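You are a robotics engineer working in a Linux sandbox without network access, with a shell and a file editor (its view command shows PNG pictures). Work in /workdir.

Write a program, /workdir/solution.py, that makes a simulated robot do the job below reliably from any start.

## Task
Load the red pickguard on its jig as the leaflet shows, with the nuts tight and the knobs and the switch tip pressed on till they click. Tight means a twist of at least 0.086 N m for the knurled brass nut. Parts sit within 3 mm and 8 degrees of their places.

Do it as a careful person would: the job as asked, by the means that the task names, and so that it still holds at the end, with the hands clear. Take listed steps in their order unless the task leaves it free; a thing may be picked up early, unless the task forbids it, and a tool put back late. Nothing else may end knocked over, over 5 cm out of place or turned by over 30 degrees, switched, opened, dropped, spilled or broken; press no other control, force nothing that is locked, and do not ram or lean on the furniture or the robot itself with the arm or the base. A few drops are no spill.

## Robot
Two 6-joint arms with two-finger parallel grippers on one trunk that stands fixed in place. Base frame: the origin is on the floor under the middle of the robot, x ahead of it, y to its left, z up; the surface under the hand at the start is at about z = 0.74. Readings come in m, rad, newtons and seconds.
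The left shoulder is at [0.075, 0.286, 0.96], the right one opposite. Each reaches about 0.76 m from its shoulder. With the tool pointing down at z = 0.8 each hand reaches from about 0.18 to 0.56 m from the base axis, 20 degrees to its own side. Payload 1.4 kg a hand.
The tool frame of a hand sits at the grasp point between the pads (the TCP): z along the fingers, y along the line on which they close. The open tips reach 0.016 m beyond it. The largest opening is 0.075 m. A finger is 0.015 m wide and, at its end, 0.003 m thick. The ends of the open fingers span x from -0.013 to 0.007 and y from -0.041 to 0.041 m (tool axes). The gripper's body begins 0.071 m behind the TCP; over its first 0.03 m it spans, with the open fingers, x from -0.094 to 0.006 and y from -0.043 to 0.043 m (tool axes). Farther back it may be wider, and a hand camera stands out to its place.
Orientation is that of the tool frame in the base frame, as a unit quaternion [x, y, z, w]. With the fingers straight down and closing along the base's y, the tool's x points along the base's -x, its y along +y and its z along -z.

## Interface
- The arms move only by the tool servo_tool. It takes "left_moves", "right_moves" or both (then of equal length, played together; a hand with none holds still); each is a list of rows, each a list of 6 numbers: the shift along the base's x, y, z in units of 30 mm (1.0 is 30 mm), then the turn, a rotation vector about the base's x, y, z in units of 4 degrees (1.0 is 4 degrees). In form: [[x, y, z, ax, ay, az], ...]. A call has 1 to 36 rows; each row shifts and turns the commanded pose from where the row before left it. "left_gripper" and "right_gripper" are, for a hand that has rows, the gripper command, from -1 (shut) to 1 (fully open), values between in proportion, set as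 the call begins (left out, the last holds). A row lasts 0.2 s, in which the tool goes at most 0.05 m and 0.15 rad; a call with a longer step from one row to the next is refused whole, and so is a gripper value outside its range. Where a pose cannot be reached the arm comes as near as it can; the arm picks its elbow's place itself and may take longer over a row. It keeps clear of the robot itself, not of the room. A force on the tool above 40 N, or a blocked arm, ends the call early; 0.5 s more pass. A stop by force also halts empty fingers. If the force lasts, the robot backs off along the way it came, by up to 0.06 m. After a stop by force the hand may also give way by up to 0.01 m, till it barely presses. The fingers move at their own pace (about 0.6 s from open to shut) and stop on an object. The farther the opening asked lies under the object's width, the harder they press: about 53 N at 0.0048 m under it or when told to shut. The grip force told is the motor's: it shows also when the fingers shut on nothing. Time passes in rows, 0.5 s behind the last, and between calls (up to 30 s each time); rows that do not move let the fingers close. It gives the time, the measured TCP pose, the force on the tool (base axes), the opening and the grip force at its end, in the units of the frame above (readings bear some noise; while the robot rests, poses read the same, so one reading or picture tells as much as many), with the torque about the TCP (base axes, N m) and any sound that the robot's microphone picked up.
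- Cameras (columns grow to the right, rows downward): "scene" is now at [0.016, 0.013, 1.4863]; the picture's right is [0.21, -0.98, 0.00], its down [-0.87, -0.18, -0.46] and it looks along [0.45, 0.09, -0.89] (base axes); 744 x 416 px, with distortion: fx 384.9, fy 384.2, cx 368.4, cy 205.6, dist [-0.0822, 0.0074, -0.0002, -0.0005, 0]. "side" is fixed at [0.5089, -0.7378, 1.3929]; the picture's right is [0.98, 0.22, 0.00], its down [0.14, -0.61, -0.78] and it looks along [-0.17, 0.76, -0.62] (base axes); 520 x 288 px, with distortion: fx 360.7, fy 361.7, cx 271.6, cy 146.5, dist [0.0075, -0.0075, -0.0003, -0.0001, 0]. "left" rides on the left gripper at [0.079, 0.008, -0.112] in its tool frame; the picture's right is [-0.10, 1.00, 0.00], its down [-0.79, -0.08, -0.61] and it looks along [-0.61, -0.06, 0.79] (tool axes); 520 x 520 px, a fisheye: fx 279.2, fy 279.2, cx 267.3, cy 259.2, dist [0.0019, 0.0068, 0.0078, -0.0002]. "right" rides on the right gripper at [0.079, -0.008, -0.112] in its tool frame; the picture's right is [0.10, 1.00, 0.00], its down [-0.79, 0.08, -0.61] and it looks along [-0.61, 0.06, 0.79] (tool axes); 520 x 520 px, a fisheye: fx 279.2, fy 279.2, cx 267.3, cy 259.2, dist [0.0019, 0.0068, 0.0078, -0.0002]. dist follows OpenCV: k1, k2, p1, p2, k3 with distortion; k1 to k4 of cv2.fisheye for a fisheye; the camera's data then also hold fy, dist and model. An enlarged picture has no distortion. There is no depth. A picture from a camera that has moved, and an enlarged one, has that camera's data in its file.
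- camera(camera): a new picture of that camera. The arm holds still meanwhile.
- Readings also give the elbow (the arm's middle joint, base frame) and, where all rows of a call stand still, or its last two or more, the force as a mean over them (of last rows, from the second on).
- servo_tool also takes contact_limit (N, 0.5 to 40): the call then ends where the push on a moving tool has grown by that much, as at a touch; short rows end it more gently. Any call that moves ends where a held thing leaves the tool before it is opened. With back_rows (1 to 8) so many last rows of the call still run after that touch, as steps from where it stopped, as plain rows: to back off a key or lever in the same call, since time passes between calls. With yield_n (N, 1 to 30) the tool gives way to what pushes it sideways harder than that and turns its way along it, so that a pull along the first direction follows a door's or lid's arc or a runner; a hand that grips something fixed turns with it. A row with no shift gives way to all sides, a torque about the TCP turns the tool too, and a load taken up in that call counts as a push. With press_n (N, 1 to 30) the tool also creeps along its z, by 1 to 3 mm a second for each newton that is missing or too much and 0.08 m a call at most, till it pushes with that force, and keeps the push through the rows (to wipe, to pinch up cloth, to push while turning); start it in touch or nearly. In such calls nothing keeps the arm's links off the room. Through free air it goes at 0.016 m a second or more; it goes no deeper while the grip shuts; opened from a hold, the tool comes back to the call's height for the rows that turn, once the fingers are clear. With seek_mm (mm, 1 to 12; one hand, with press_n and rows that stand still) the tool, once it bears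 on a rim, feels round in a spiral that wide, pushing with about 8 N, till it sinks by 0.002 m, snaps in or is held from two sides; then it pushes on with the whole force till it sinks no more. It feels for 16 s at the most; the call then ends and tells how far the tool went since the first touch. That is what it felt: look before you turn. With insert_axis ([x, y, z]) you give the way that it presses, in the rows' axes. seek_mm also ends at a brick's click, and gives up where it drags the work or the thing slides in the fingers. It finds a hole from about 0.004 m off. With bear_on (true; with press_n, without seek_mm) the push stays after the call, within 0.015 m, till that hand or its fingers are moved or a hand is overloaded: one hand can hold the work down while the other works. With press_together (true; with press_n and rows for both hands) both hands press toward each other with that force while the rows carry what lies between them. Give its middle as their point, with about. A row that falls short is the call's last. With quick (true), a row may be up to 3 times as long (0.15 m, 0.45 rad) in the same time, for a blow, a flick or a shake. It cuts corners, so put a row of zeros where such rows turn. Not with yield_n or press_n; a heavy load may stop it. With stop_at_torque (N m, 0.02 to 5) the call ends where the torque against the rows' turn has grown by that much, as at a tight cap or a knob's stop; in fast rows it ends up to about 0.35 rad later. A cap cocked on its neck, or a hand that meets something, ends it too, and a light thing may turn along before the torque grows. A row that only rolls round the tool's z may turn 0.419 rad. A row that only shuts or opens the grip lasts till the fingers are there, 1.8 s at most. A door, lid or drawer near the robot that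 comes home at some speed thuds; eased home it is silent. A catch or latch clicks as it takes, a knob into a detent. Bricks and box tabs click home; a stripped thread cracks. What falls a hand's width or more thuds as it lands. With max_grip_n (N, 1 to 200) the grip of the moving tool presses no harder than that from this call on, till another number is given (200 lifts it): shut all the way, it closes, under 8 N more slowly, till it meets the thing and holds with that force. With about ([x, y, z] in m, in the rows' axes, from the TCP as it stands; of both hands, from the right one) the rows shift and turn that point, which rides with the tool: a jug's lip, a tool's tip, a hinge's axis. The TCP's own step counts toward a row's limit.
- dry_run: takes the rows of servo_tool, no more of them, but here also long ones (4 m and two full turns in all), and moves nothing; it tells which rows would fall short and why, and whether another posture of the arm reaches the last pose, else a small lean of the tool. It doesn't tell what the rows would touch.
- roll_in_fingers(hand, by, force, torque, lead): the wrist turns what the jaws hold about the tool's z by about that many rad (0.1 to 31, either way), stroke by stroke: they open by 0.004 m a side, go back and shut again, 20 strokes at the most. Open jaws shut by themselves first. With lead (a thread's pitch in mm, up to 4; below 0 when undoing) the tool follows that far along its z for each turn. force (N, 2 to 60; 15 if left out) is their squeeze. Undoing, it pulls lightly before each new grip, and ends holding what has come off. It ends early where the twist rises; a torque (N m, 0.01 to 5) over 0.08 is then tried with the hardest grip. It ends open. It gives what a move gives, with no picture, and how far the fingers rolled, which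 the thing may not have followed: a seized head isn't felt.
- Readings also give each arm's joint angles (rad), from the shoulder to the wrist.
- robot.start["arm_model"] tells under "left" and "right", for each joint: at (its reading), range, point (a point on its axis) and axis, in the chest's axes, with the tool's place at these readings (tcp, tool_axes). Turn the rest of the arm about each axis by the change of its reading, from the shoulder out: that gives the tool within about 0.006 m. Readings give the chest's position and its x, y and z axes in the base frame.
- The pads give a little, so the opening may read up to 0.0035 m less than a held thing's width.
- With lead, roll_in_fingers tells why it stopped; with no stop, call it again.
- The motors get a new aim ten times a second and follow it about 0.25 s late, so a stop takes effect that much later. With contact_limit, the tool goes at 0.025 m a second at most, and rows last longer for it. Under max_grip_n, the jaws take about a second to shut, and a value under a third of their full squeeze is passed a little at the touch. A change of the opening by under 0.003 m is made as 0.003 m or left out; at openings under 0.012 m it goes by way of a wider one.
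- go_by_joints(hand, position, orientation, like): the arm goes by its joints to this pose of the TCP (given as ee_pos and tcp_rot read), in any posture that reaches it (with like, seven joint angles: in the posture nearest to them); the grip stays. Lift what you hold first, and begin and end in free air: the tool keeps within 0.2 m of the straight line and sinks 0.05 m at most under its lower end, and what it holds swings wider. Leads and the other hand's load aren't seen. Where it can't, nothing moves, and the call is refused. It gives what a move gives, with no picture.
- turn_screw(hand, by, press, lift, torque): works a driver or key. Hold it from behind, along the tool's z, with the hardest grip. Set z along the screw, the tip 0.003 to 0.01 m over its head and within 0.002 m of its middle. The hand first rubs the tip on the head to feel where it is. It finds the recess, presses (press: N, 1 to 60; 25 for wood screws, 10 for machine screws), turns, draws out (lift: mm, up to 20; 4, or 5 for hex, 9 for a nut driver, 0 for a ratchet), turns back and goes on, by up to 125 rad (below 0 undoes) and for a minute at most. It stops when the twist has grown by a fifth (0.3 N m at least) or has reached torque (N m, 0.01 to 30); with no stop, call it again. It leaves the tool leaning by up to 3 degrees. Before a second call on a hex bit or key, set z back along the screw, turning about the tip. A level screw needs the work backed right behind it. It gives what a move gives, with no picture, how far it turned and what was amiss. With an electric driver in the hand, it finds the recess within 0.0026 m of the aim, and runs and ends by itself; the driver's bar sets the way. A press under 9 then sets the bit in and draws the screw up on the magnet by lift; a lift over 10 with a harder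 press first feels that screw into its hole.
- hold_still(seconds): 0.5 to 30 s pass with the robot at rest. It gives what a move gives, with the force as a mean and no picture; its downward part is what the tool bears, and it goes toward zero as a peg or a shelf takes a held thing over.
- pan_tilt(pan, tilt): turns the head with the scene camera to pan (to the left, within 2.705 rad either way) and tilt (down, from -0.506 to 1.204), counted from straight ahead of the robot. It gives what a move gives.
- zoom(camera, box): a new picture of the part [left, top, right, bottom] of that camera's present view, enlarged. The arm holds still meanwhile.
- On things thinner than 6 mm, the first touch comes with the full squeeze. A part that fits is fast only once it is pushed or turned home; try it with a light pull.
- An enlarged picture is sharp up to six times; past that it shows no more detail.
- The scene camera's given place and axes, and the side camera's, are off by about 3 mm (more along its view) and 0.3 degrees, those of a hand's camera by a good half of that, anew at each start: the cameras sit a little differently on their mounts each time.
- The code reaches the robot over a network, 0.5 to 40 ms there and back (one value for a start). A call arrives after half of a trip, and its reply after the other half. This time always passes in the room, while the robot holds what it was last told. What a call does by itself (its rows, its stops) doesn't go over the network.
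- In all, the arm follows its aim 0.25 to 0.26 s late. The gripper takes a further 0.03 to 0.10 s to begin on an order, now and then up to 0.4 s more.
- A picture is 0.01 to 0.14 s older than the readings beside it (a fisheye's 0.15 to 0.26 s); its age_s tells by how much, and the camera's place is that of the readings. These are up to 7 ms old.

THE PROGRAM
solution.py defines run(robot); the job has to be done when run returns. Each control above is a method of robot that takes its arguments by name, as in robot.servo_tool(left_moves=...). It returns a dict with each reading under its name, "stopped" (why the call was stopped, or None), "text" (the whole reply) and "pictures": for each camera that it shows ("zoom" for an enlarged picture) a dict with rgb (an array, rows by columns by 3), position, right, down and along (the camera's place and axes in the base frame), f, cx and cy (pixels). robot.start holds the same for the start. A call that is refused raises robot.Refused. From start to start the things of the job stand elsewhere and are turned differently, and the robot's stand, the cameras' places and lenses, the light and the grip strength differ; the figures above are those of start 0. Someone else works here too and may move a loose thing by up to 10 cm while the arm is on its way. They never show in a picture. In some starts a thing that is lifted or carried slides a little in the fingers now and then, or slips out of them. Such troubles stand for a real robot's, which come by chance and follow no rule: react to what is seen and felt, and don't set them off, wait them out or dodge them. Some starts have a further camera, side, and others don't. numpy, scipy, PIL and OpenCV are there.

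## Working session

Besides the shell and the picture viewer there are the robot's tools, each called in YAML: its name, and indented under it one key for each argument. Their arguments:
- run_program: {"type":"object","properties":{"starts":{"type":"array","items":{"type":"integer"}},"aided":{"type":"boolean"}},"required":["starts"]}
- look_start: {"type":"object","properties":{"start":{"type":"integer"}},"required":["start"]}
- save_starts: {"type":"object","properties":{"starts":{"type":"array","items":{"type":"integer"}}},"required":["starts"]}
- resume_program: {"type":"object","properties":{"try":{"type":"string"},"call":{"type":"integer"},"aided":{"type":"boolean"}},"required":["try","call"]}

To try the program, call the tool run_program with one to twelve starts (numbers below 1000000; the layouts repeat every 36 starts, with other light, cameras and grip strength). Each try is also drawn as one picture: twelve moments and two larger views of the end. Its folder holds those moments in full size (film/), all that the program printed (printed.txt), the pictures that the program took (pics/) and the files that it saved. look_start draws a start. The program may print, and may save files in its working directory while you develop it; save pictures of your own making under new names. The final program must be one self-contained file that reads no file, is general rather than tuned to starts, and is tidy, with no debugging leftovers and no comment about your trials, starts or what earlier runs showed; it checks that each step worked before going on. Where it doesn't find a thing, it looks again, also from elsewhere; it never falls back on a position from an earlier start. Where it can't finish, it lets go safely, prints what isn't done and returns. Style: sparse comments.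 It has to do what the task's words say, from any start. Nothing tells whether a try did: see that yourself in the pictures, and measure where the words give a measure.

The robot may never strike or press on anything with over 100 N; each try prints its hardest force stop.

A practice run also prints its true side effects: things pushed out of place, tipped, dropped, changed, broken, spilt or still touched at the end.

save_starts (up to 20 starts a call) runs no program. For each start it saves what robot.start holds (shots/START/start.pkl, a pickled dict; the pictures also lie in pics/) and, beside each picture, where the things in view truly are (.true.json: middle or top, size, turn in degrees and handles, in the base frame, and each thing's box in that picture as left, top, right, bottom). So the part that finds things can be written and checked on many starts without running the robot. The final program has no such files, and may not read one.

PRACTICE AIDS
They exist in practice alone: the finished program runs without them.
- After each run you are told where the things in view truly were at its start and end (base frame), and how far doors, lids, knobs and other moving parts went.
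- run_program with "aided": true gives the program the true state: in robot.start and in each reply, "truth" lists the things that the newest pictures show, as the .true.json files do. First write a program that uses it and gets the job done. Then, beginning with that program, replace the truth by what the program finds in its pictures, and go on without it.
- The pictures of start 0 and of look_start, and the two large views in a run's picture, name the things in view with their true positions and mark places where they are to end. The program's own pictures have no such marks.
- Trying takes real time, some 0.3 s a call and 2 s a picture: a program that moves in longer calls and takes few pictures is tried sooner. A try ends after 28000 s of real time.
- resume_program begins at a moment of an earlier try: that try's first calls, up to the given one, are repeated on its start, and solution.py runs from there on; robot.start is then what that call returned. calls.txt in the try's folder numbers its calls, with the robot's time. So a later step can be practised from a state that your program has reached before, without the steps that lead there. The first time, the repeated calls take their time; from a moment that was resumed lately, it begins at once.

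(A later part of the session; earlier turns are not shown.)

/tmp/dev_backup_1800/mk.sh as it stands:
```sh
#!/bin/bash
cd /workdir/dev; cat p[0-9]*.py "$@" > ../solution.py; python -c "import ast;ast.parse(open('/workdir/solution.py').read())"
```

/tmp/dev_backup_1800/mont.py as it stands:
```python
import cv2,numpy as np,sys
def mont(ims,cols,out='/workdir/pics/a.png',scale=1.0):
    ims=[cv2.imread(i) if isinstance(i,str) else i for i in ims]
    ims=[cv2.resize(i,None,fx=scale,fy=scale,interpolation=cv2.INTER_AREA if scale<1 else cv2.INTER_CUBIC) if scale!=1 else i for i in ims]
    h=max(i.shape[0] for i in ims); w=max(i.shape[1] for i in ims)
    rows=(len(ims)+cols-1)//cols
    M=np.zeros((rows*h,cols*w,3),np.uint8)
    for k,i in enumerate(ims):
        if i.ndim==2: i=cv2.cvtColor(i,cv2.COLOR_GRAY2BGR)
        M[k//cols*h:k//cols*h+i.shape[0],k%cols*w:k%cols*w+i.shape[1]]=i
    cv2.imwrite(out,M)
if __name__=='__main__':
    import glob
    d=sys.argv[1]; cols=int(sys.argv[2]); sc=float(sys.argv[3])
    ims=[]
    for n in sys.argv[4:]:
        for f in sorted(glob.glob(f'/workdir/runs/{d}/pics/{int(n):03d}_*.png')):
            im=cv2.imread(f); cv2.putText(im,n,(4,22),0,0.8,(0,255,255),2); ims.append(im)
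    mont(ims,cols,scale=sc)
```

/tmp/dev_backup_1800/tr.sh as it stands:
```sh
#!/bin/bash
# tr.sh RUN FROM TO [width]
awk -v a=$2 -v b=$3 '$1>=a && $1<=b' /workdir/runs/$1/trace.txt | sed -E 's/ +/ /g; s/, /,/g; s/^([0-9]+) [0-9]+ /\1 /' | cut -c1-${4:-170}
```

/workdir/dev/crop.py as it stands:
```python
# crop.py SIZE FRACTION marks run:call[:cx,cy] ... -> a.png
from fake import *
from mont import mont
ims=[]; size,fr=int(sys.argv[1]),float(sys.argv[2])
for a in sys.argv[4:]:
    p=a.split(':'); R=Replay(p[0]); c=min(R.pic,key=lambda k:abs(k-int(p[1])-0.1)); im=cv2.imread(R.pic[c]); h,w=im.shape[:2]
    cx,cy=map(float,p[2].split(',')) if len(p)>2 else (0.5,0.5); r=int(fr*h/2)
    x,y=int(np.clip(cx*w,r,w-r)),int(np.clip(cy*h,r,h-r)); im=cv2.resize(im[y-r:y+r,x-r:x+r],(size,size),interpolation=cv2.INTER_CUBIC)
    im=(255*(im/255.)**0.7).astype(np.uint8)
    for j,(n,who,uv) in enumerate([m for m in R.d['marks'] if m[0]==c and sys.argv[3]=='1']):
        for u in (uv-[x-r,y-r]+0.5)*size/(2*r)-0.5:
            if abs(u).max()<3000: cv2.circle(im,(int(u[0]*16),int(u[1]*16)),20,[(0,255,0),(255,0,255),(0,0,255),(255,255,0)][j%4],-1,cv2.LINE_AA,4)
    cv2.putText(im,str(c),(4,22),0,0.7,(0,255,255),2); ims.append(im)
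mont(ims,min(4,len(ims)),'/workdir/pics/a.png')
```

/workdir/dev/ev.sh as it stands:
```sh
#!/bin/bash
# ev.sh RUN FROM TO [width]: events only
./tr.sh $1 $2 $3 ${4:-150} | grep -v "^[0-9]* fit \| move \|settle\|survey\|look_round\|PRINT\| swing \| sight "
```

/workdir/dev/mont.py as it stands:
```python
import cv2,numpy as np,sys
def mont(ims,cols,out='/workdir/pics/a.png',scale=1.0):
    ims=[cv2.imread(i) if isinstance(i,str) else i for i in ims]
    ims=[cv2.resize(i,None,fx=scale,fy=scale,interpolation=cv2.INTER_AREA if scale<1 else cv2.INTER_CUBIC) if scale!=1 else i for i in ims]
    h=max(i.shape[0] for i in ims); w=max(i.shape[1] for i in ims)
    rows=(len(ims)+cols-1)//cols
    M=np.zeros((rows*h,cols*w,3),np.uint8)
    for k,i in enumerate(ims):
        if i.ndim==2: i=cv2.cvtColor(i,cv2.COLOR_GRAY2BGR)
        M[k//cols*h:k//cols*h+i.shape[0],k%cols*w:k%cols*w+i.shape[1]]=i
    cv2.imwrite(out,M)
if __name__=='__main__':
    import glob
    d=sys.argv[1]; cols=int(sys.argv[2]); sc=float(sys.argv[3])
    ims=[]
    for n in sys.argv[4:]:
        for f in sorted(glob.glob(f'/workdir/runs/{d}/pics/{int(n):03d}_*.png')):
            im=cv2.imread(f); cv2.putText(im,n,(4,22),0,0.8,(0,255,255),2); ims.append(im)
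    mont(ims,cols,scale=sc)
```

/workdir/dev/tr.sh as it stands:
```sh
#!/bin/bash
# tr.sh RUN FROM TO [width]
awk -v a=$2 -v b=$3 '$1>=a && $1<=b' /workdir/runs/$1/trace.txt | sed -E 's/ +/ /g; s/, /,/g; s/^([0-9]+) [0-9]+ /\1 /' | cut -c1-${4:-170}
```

```bash
cd /workdir/dev; ./tr.sh 042_start189 222 254 150 | grep -v "fit rate\|find_large\|survey\|look_round" | tail -18; python jt.py 042_start189 right 236 249 | cut -c1-170; grep -h survey ../runs/042_start189/trace.txt | head -1 | cut -c1-700; python crop.py 500 1.0 0 042_start189:238 042_start189:245;  cat jt.py
```

```text
225 settle (4) err 1.3 at [1.2,0.3,1.3] [0.1,-0.1,-0.0]
227 fit match sup 0.16 n 150 [-0.7,0.3,0.4] [-0.0,-0.0,-0.2]
227 fit match sup 0.76 n 150 [-0.2,4.6,1.8] [0.1,-0.2,0.1]
233 settle (6) err 1.2 at [-1.0,0.6,-2.5] [-1.2,-0.9,-0.0]
234 move (1) [-0.4,-1.2,-0.8] [-0.7,-0.1,-0.0]
240 settle (6) err 3.7 at [3.7,0.4,6.3] [-0.7,-1.3,0.0]
241 move (1) [-5.4,0.6,-6.2] [0.1,1.0,0.0]
245 settle (4) err 1.1 at [1.0,0.6,-0.3] [0.1,-0.9,0.1]
247 fit match sup 0.58 n 150 [2.7,1.2,1.0] [0.0,-0.0,0.0]
247 fit match sup 0.58 n 150 [0.2,2.2,1.0] [0.0,-0.0,0.0]
253 settle (6) err 1.1 at [-1.1,0.2,-6.7] [0.4,-0.6,0.1]
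254 FAILED Failed('the right arm was stopped') 
254 PRINT Trouble: the right arm was stopped
[-0.   1.4  0.5  1.2 -0.8 -1.5]
236 1 aim [ -1 -26  13 -15  13   1] q [0 0 0 0 0 0] gap [ -1 -26  13 -15  13   1] [1.3, -0.1, -0.1]
237 1 aim [ -1 -31  13  -7  14   1] q [  0 -15   6   1   0   0] gap [ -1 -16   7  -8  14   1] [2.2, 0.4, -0.1]
238 1 aim [ -1   0  13 -13   6   1] q [  0 -10   8 -12   0  -1] gap [-1 10  5 -1  6  2] [0.4, 0.8, 1.4]
239 1 aim [ -1 -32  13  -6   6   1] q [  1 -17  16  -3   2   0] gap [ -2 -15  -2  -3   4   1] [2.3, -0.7, -1.1]
240 1 aim [ -1 -19  13 -20   6   1] q [  1 -27  10 -17   2  -1] gap [-2  8  3 -3  5  2] [-1.6, -0.2, 0.1]
241 2 aim [-10  10 -76  63  20  10] q [ -7 -37  21  20  15   5] gap [ -3  47 -97  43   6   5] [-3.9, 1.0, -0.5]
242 1 aim [ -6 -66  18   0  15   4] q [ -5 -37   4  18  14   5] gap [ -2 -29  14 -18   1  -1] [-0.6, 1.2, 0.2]
243 1 aim [ -6 -62  18   8  15   4] q [ -5 -62  37   1  15   4] gap [ -1   0 -18   7   0   0] [-1.0, -0.2, -0.1]
244 1 aim [ -6 -44  18 -10  15   4] q [ -6 -57  40 -20  15   5] gap [ -1  13 -21  10   0  -1] [1.1, -0.6, 1.0]
245 1 aim [ -6 -59  18  -1  15   4] q [ -6 -56  38 -11  15   5] gap [  0  -4 -20  10   0  -1] [2.3, 0.1, 0.0]
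246 1 aim [ -6 -59  18  -1  15   4] q [ -6 -56  40 -11  14   6] gap [  0  -4 -22  10   1  -2] [3.0, -0.1, 0.3]
248 1 aim [ -6 -77  18 -16  25   4] q [ -5 -77  27 -14  16   4] gap [-2 -1 -9 -2  9  0] [-2.8, 0.0, 0.7]
249 1 aim [ -6 -40  18  -1  27   4] q [ -5 -54  27 -13  21   5] gap [-1 14 -9 12  6  0] [1.3, 0.5, 0.2]
16 13    survey (8) jig [525.5, -11.6, 770.0] pickgua(522,229,761|9) coil(600,-199,740|82) coil(540,-189,740|93) coil(456,-295,740|79) cover(533,-278,740|34) cover(729,-344,740|88) cover(606,-390,740|1) switch(326,259,740|60) pot(372,-347,740|-1) pot(335,-111,740|81) pot(328,4,740|-161) knob(502,-182,740|-0) knob(438,-159,740|-0) knob(404,-280,740|-0) nut(342,71,740|0) nut(601,-281,740|0) nut(328,-360,740|-0) lying s(366,322,740|-121) stand(522,229,761|9) leaflet(702,-12,740|-0) bar(355,-248,740|90) MISSING []
# jt.py RUN side FROM TO : joint aims and readings, call by call (mrad)
from fake import *
m=load_solution()
def joints_log(run,side):
    R=Replay(run); a=m.Arm(R,side); aim=a.aim.copy(); out={}
    for i,(name,kw,r) in enumerate(R.d['log']):
        if name=='go_by_joints' and kw['hand']==side: aim=m.pose(kw['position'],m.Rotation.from_quat(kw['orientation']).as_matrix())
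        rows=kw.get(side+'_moves')
        if rows:
            for row in rows:
                aim=m.pose(aim[:3,3]+np.array(row[:3])*0.03,m.rot(np.array(row[3:])*np.radians(4))@aim[:3,:3])
        if side+'_ee_pos' in r:
            a.read(r); out[i+1]=(name,len(rows or []),m.ik(side,aim),a.q.copy(),r[side+'_ft_force'],r[side+'_moment'],r[side+'_width'])
    return out
if __name__=='__main__':
    L=joints_log(sys.argv[1],sys.argv[2]); a,b=int(sys.argv[3]),int(sys.argv[4]); q0=L[min(k for k in L if k>=a)][3]; print(q0.round(2))
    for k in L:
        if a<=k<=b: n,rows,aim,q,F,M,w=L[k]; print(k,rows,'aim',((aim-q0)*1e3).round(0).astype(int)[:6],'q',((q-q0)*1e3).round(0).astype(int),'gap',((aim-q)*1e3).round(0).astype(int),F)
```

View /workdir/runs/042_start189/film.png

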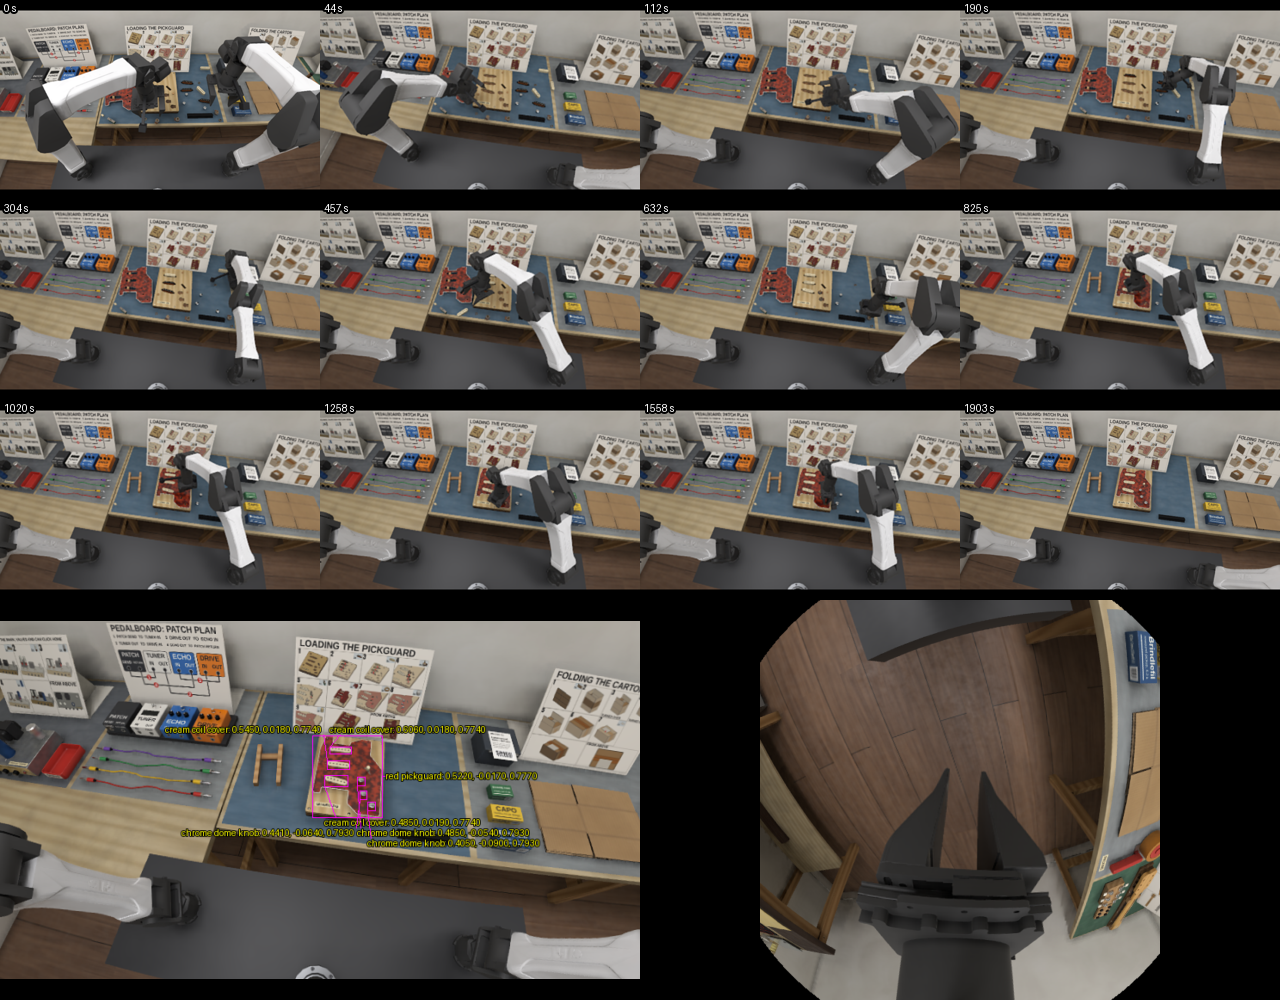

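```bash
cd /workdir/dev; ./ev.sh 042_start180 740 1247 170 | grep -v "see_held\|descend\|feel\|gauge\|touch\| grip \|find_guard\|steady" | head -70; for r in ../runs/04[12]_*; do grep -h survey $r/trace.txt | head -1 | sed -E 's/.*jig \[([0-9]+)[.0-9]*, ([-0-9]+).*/\1,\2/'; done | sort | tr '\n' ' '
```

```text
840 check_seated (2) SEATED nut [-0.2,0.2,-4.9] [-0.0,-0.0,-179.3]
840 STEP 13 nut
843 at_rest (0) nut [223.9,-313.2,742.4] tilt 0 sup 0.56
843 inspect (3) nut [223.9,-313.2,739.9] -0
843 PICK nut right [223.9,-313.2,739.9] w 15.0 lean -22 final
1080 check_seated (1) SEATED nut [0.2,-0.3,-4.5] [0.0,0.0,-60.1]
1080 STEP 14 nut
1086 bear True 3.0 [182.1,-129.0,742.0] [-0.2,-0.7,2.0]
1087 bear True 3.0 [184.2,-135.6,742.0] [0.6,1.7,1.8]
1088 bear True 3.0 [185.9,-144.5,741.8] [0.5,1.9,1.3]
1093 at_rest (0) nut [174.9,-149.9,742.5] tilt 0 sup 0.56
1093 inspect (4) nut [174.9,-149.9,740.0] 0
1093 slide (13) SLID
1099 bear True 3.0 [180.5,-131.3,742.0] [1.4,0.0,2.9]
1100 bear True 3.0 [182.5,-137.3,742.1] [1.0,2.3,1.8]
1101 bear True 3.0 [184.7,-145.8,741.9] [0.5,2.0,2.0]
1106 at_rest (0) nut [173.1,-152.7,742.6] tilt 0 sup 0.53
1106 inspect (4) nut [173.1,-152.7,740.1] -0
1106 slide (13) SLID
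1112 bear True 3.0 [177.2,-133.7,742.0] [-1.2,0.3,2.2]
1113 bear True 3.0 [179.6,-139.8,741.9] [0.5,2.0,1.0]
1114 bear True 3.0 [181.6,-147.7,741.5] [-0.1,3.1,1.8]
1118 at_rest (0) nut [171.4,-154.8,742.3] tilt 0 sup 0.54
1118 inspect (3) nut [171.4,-154.8,739.8] -0
1118 slide (12) SLID
1124 bear True 3.0 [178.7,-135.3,741.9] [-0.5,-0.4,2.8]
1125 bear True 3.0 [180.4,-141.8,741.8] [1.3,1.2,1.0]
1126 bear True 3.0 [182.4,-151.6,741.7] [0.8,1.6,1.8]
1130 at_rest (0) nut [171.1,-155.1,742.7] tilt 0 sup 0.54
1130 inspect (3) nut [171.1,-155.1,740.2] -0
1130 slide (12) SLID
1136 bear True 3.0 [176.8,-136.4,742.2] [-1.7,-0.4,2.8]
1137 bear True 3.0 [178.2,-142.4,742.0] [1.3,2.4,0.4]
1138 bear True 3.0 [180.6,-151.1,741.6] [0.0,2.7,1.0]
1142 at_rest (0) nut [169.3,-158.1,742.5] tilt 0 sup 0.47
1142 inspect (3) nut [169.3,-158.1,740.0] -0
1142 slide (12) SLID
1148 bear True 3.0 [172.2,-134.7,741.2] [-0.1,0.5,3.0]
1149 bear True 3.0 [174.1,-137.1,740.8] [-1.0,2.8,2.4]
1150 bear True 3.0 [176.0,-142.3,741.0] [1.1,3.2,2.3]
1155 at_rest (0) nut [169.0,-157.9,742.6] tilt 0 sup 0.45
1155 inspect (4) nut [169.0,-157.9,740.1] 0
1155 slide (13) SLID
1161 bear True 3.0 [173.5,-133.4,741.2] [1.0,1.7,1.9]
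1162 bear True 3.0 [175.8,-137.1,741.0] [0.1,3.9,2.1]
1163 bear True 3.0 [177.3,-142.2,740.9] [0.6,2.8,3.2]
1166 ! servo_tool stopped in row 2 (right hand): the arm was blocked (arm near the robot's body); the commanded pose is now the measured one
1166 FAILED Failed('the right arm was stopped on its way') 
1185 STEP 14 nut
1188 at_rest (0) nut [168.6,-157.3,742.7] tilt 0 sup 0.51
1191 at_rest (0) nut [168.6,-157.3,742.7] tilt 0 sup 0.51
1191 any_way (0) nut [168.6,-157.3,742.7] tilt 0 sup 0.56
1191 inspect (6) nut [168.6,-157.3,740.2] 0
1191 FAILED Failed('the nut is out of reach') 
1203 STEP 14 nut
1207 at_rest (0) lying nut [173.7,-156.0,747.5] tilt 0 sup 0.48
1210 at_rest (0) lying nut [173.7,-161.6,747.5] tilt 0 sup 0.47
1210 any_way (0) lying nut [173.7,-161.6,747.5] tilt 0 sup 0.43
1210 inspect (7) lying nut [173.7,-161.6,740.0] 0
1216 bear True 0.0 [173.5,-178.3,743.7] [-0.4,0.2,0.5]
1217 bear True 0.0 [174.7,-166.5,743.5] [-0.7,0.3,0.3]
1218 bear True 0.0 [173.5,-156.0,743.8] [-0.1,-1.0,1.8]
1223 at_rest (0) lying nut [171.1,-143.7,747.5] tilt 0 sup 0.44
1226 at_rest (0) lying nut [166.0,-144.2,747.5] tilt 0 sup 0.59
1226 any_way (0) lying nut [166.0,-144.2,747.5] tilt 0 sup 0.42
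1226 inspect (7) lying nut [166.0,-144.2,740.0] -1
1226 slide (16) SLID
1226 FAILED Failed('the nut is out of reach') 
1238 STEP 14 nut
1242 at_rest (0) lying nut [174.6,-145.7,747.5] tilt 0 sup 0.37
367,186 368,85 379,86 418,-14 420,134 421,131 424,34 424,86 427,126 427,37 428,88 469,37 470,43 470,79 472,32 472,84 474,176 477,37 478,190 518,187 519,187 520,-18 525,-11 525,34 
```

```bash
cd /workdir/dev; wc -l p*.py; cat mk.sh; cat p6_arm.py
```

```text
   143 p0_kin.py
    68 p1_cam.py
   141 p2_shape.py
   118 p3_fit.py
   212 p4_things.py
    71 p5_find.py
   177 p5_g_detect.py
   278 p6_arm.py
   294 p7_plan.py
   420 p8_job.py
   503 p9_job.py
    11 p9z_run.py
  2436 total
#!/bin/bash
cd /workdir/dev; cat p[0-9]*.py "$@" > ../solution.py
[ $# -gt 0 ] && sed -i 's/^                return thing$/                thing.merit = merit; return thing/' ../solution.py
python -c "import ast;ast.parse(open('/workdir/solution.py').read())"


FULL_OPENING = 0.075
STIFFNESS = np.array([80.0, 80.0, 80.0, 10.0, 10.0, 10.0])
SLACK = np.array([2.3, 0.7, 0.3, 0.3, 1.0, 0.5]) * 1e-3
MOST_LEAD = np.array([4, 10, 6, 30, 30, 15]) * 1e-3
CAMERA_PLACE = np.array([0.079, 0.0, -0.112])
# Calibration: joint offsets, the root's displacement, the camera's displacement, sag for each N m.
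MODEL_MEAN = np.r_[np.zeros(18), 0, 0.7, 0.7, 5, 20, 0] * 1e-3
MODEL_SIGMA = np.r_[30, 30, 30, 60, 60, 60, 10, 10, 10, 12, 12, 12, 2, 2, 2, 3.5, 3.5, 3.5, 0.1, 0.5, 0.7, 4, 15, 0.1] * 1e-3


class Failed(Exception):
    pass


def eased(q0, q1, side, step=0.035, turn=0.11):
    """Joint values along a straight way in joint space, slow at both ends."""
    probes = [fk(side, q0 + (q1 - q0) * s) for s in np.linspace(0, 1, 7)]
    gaps = np.array([difference(a, b) for a, b in zip(probes, probes[1:])])
    n = 6 * max(np.linalg.norm(gaps[:, :3], axis=1).max() / step, np.linalg.norm(gaps[:, 3:], axis=1).max() / turn)
    speeds = np.ones(int(np.ceil(n)) + 2)
    speeds[[0, -1]], speeds[-2] = 0.3, 0.7
    return [q0 + (q1 - q0) * s for s in np.cumsum(speeds) / speeds.sum()]


class Arm:
    """One arm: its readings, where they put the hand in the workplace, and moves that allow for friction."""

    def __init__(self, robot, side):
        self.robot, self.side = robot, side
        self.model, self.drift = MODEL_MEAN.copy(), np.eye(4)
        self.play, self.bias, self.drag = np.zeros(6), np.zeros(6), np.zeros(6)
        self.q, self.heard, self.stop, self.wood = None, "", None, None
        self.read(robot.start)
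        self.aim, self.rest, self.lost = fk(side, self.q), self.q, True
        self.opening, self.calm, self.lead, self.wary = FULL_OPENING, True, np.zeros(6), 0.0
        self.first_view = View(robot.start["pictures"][side])
        self.mount, self.tips_seen = inv(self.aim) @ self.first_view.T, None

    def read(self, reply):
        j = np.array(reply[self.side + "_joint angles"])[[0, 1, 3, 4, 5, 6]] - [0, 0, 0, 0, PI / 2, 0]
        q = j * ([-1, 1, 1, 1, 1, 1] if self.side == "left" else [1, 1, 1, 1, -1, -1])
        T, J = fk(self.side, q), jacobian(self.side, q)
        turn = Rotation.from_quat(reply[self.side + "_tcp_rot"]).as_matrix() @ T[:3, :3].T
        miss = np.r_[reply[self.side + "_ee_pos"] - T[:3, 3], rotvec(turn)]
        spread = np.diag([0.01, 0.01, 0.01, 1.5, 1.5, 1.5])
        self.note(q + J.T @ np.linalg.solve(J @ J.T + spread, miss))
        self.width, self.twist = reply[self.side + "_width"], reply[self.side + "_moment"][2]
        self.heard += reply.get("heard") or ""
        return reply

    def note(self, q):
        if self.q is not None:
            self.play = np.clip(self.play + q - self.q, -SLACK, SLACK)
        self.q = q

    def true_pose(self, q, play, model):
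        bent = q - play + model[:6] + model[18:] * gravity_torque(self.side, q)
        return self.root(model) @ fk(self.side, bent)

    def root(self, model):
        return self.drift @ pose(ARM_ROOT[self.side]) @ nudge(model[6:12]) @ pose(-ARM_ROOT[self.side])

    def tool(self, q=None):
        return self.true_pose(self.q if q is None else q, self.play, self.model)

    def rough_joints(self, T):
        return ik(self.side, inv(self.root(self.model)) @ T) - self.model[:6] - self.model[18:] * [0, 9, 5, 0.5, 0, 0]

    def joints(self, T):
        q = ik(self.side, inv(self.root(self.model)) @ T) - self.model[:6]
        if not np.isfinite(q).all():
            raise Failed("a pose is out of reach")
        q = q - self.model[18:] * gravity_torque(self.side, q)
        return q + np.clip(self.play + q - self.q, -SLACK, SLACK)

    def friction(self, q):
        load = np.abs(gravity_torque(self.side, q))
        return np.array([3.0, 1.3 * load[1], 8.0, 3.5 + 5 * load[3], 5.0, 5.0]) * 1e-3 + self.drag

    def resync(self):
        """Makes the commanded pose known again, and takes off any push."""
        aim = fk(self.side, self.q + self.bias)
        try:
            self.read(self.robot.go_by_joints(hand=self.side, position=aim[:3, 3].tolist(),
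                                              orientation=Rotation.from_matrix(aim[:3, :3]).as_quat().tolist()))
        except self.robot.Refused:
            aim = aim if self.lost else self.aim
        self.aim, self.rest, self.lead, self.lost = aim, self.q, np.zeros(6), False

    def rows(self, aims):
        rows = []
        for q in aims:
            T = fk(self.side, np.clip(q, JOINT_LOW + 0.002, JOINT_HIGH - 0.002))
            row = np.r_[(T[:3, 3] - self.aim[:3, 3]) / 0.03, rotvec(T[:3, :3] @ self.aim[:3, :3].T) / np.radians(4)]
            parts = int(max(norm(row[:3]) / 1.6, norm(row[3:]) / 2.1)) + 1
            rows += [(row.round(9) / parts).tolist()] * parts
            self.aim = T
        return rows

    def send(self, aims, still=0, **options):
        """Plays joint aims; tells whether all of them ran."""
        if self.lost:
            self.resync()
        rows, self.calm = self.rows(aims) + [[0.0] * 6] * still, still > 1 or not aims
        for i in range(0, len(rows), 36):
            reply = self.read(self.robot.servo_tool(**{self.side + "_moves": rows[i:i + 36]}, **options))
            self.stop = reply["stopped"]
            if self.stop or any("out of reach" in key for key in reply):
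                self.lost, self.wary = True, self.wary + 0.006 * ("robot's body" in reply["text"])
                return False
        return True

    def follow(self, path, push=None, still=0, **options):
        """Goes through these joint values, each joint led by its friction; push adds a force row by row."""
        if self.lost:
            self.resync()
        aims, before, start = [], self.q, self.q
        for i, q in enumerate(path):
            way = np.clip((q - before) / 0.0006, -1, 1) * (np.abs(path[-1] - start) + 4 * np.abs(q - before) > 0.002)
            aims.append(q + way * self.friction(q) + self.bias + (0 if push is None else push[i]))
            before = q
        for q in path[:-1]:
            self.note(q)
        done = self.send(aims, still, **options)
        self.rest, self.lead = self.q, np.zeros(6)
        if done and push is None and still > 1:
            self.learn(aims[-1], way, 0.08)
        return done

    def learn(self, aim, way, rate):
        miss = np.clip(aim - self.q - way * self.friction(self.q) - self.bias, -0.008, 0.008) * (np.abs(way) == 1)
        self.bias = np.clip(self.bias + rate * miss, -0.02, 0.02)
        self.drag = np.clip(self.drag + rate * miss * way, -0.002, 0.008)

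    def step(self, change, gain=0.45):
        """One small move of some joints, led further the longer they fall short; the others rest amid their friction."""
        way, before = np.sign(change), self.q
        self.send([np.where(way, self.q, self.rest) + change + way * 0.9 * self.friction(self.q) + self.bias + self.lead])
        self.rest = np.where(way, self.q, self.rest)
        short = np.abs(way) * np.clip(change - (self.q - before), -0.006, 0.006)
        self.lead = np.clip(self.lead + gain * short, -MOST_LEAD, MOST_LEAD)

    def line(self, T, step=0.012):
        A = self.tool()
        shift, turn = T[:3, 3] - A[:3, 3], rotvec(T[:3, :3] @ A[:3, :3].T)
        speeds = np.ones(int(max(norm(shift) / step, norm(turn) / 0.08)) + 2)
        speeds[-1] = 0.4
        return [self.joints(pose(A[:3, 3] + s * shift, rot(s * turn) @ A[:3, :3])) for s in np.cumsum(speeds) / speeds.sum()]

    def move(self, T, step=0.012, **options):
        if not self.follow(self.line(T, step), **options) or norm((self.tool() - T)[:3, 3]) > 0.012:
            raise Failed("the %s arm was stopped" % self.side)

    def settle(self, goal, hold=np.eye(4), within=0.001, reach=0.02, rise=0.0, tries=6):
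        """Small steps of shoulder and wrist till a frame held by the hand is at goal; gives what is left.

        reach weighs the heading. With rise, it stops that high, where the shoulder alone would carry it on to goal."""
        for attempt in range(tries + 1):
            P, J = self.tool() @ hold, jacobian(self.side, self.q, hold[:3, 3])
            miss = np.r_[goal[:3, 3] - P[:3, 3], rotvec(goal[:3, :3] @ P[:3, :3].T)[2] * (reach > 0)]
            slope = J[:2, 1] / J[2, 1] * (rise > 0)
            miss[:3] -= np.r_[slope * miss[2], -rise]
            error = max(norm(miss[:2]), abs(miss[3]) * reach)
            level = abs(miss[2]) < max(0.4 * rise, within)
            if (level and error < within) or attempt == tries:
                return error
            J = np.vstack([J[:2] - np.outer(slope, J[2]), J[2], J[5]])
            joints, aims = ([3, 4, 5], [0, 1, 3]) if level else ([1, 3, 4, 5], [0, 1, 2, 3])
            change = np.zeros(6)
            change[joints] = np.linalg.solve(J[np.ix_(aims, joints)], miss[aims])
            self.step(change * (np.abs(change) * [0, 0.5, 0, 0.25, 0.18, reach] > 0.5 * within))

    def feel(self, goal, hold, reach, sink, tries=12):
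        """Lowers a held frame lightly onto goal's level and slides it toward goal; tells whether it sank in."""
        for _ in range(tries):
            P, J = self.tool() @ hold, jacobian(self.side, self.q, hold[:3, 3])
            miss = np.r_[goal[:3, 3] - P[:3, 3], rotvec(goal[:3, :3] @ P[:3, :3].T)[2] * (reach > 0)]
            if miss[2] > sink:
                return True
            miss[:2] -= J[:2, 1] / J[2, 1] * min(miss[2], 0)
            change = np.zeros(6)
            change[3:] = np.linalg.solve(J[[0, 1, 5], 3:], miss[[0, 1, 3]])
            change *= np.abs(change) * [0, 0, 0, 0.25, 0.18, reach] > 0.00015
            change[1] = max(miss[2] - sink - 0.001, -0.003) / J[2, 1]
            self.step(change, 0.9)
        return goal[2, 3] - (self.tool() @ hold)[2, 3] > sink

    def touch(self, goal, hold):
        """Lowers a held frame in short steps till it comes to rest near goal; tells whether it does."""
        heights = [(self.tool() @ hold)[2, 3]]
        while heights[-1] > goal[2, 3] - 0.006 and len(heights) < 12:
            self.feel(shifted(goal, [0, 0, heights[-1] - goal[2, 3]]), hold, 0.0, 0.001, 1)
            heights.append((self.tool() @ hold)[2, 3])
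            if len(heights) > 3 and heights[-4] - heights[-1] < 0.001:
                return True
        return False

    def bear(self, path, forces, point, still=0):
        """Follows a path while a point of the tool pushes down with these forces."""
        forces = np.broadcast_to(forces, len(path))
        return self.follow(path, [jacobian(self.side, q, point)[2] * -f / STIFFNESS for q, f in zip(path, forces)], still)

    def swing(self, T, axis, angle, force=0.0, step=0.14):
        """Turns the tool from pose T about a vertical axis while it bears down; tells whether it got there."""
        speeds = np.ones(int(abs(angle) / step) + 1 + (abs(angle) > 0.5))
        speeds[[0, -1]] = 0.6
        path = [self.joints(turned(T, a, axis)) for a in angle * np.cumsum(speeds) / speeds.sum()]
        return self.bear(path, force, apply(inv(T), axis))

    def steady_twist(self):
        twists = [self.twist]
        for _ in range(3):
            self.send([], still=1)
            twists.append(self.twist)
        return np.mean(twists)

    def grip_options(self, opening):
        self.opening = float(np.clip(opening, 0, FULL_OPENING))
        return {self.side + "_gripper": 2 * self.opening / FULL_OPENING - 1}

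    def grip(self, opening, **options):
        self.send([], still=1, **self.grip_options(opening), **options)

    def relax(self):
        self.follow([self.q])

    def shut(self):
        """Closes gently first, so that a part that is met askew isn't flung away."""
        self.relax()
        self.grip(0, max_grip_n=7)
        self.grip(0, max_grip_n=200)

    def picture(self, point, radius):
        """An enlarged picture of a ball round a point, with the camera's true pose."""
        if not self.calm:
            self.send([], still=1)
        lens, local = self.first_view, apply(inv(self.tool() @ self.mount_error(self.model) @ self.mount), point)
        half = float(np.clip(lens.f[0] * np.arctan2(radius, norm(local)), 42, 200))
        u, v = np.clip(lens.pixels(local), half, lens.w - half)
        reply = self.robot.zoom(camera=self.side, box=[u - half, v - half, u + half, v + half])
        if self.side + "_ee_pos" in reply:
            self.read(reply)
        view = View(reply["pictures"]["zoom"])
        view.arm, view.width, view.q, view.play = self, self.width, self.q, self.play
        self.place_view(view)
        return view

    def mount_error(self, model):
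        return pose(CAMERA_PLACE) @ nudge(model[12:18]) @ pose(-CAMERA_PLACE)

    def place_view(self, view):
        view.tool = self.true_pose(view.q, view.play, self.model)
        view.T = view.tool @ self.mount_error(self.model) @ self.mount

    def find_fingers(self, views):
        """Measures where the open fingertips lie before the camera."""
        views, frame = [copy(view) for view in views], pose(FINGERTIP)
        for view in views:
            view.T = self.mount
        edges = carried(FINGER_EDGES, inv(frame))
        fit = fit_pose(views, lambda *_: edges, frame, frame, [0.004] * 3 + [0.003] * 3, (20, 14, 10, 6, 4, 2.5))
        self.tips_seen = fit.pose[:3, 3] if fit.support > 0.4 else None

    def calibrate(self, sightings):
        """Fits the model to pictures: each gives a known pose as seen from the camera, and how sure that is."""
        def misses(model):
            out = [(model - MODEL_MEAN) / MODEL_SIGMA]
            for view, seen, anchor, weight in sightings:
                camera = self.true_pose(view.q, view.play, model) @ self.mount_error(model) @ self.mount
                out.append(weight @ difference(camera @ seen, anchor))
            if self.tips_seen is not None:
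                out.append((apply(self.mount_error(model), self.tips_seen) - FINGERTIP) / 0.00025)
            return np.concatenate(out)

        self.model = least_squares(misses, self.model, x_scale=MODEL_SIGMA, loss="soft_l1", f_scale=2.0, max_nfev=8).x
        return float(np.sqrt(np.mean(misses(self.model) ** 2)))
```

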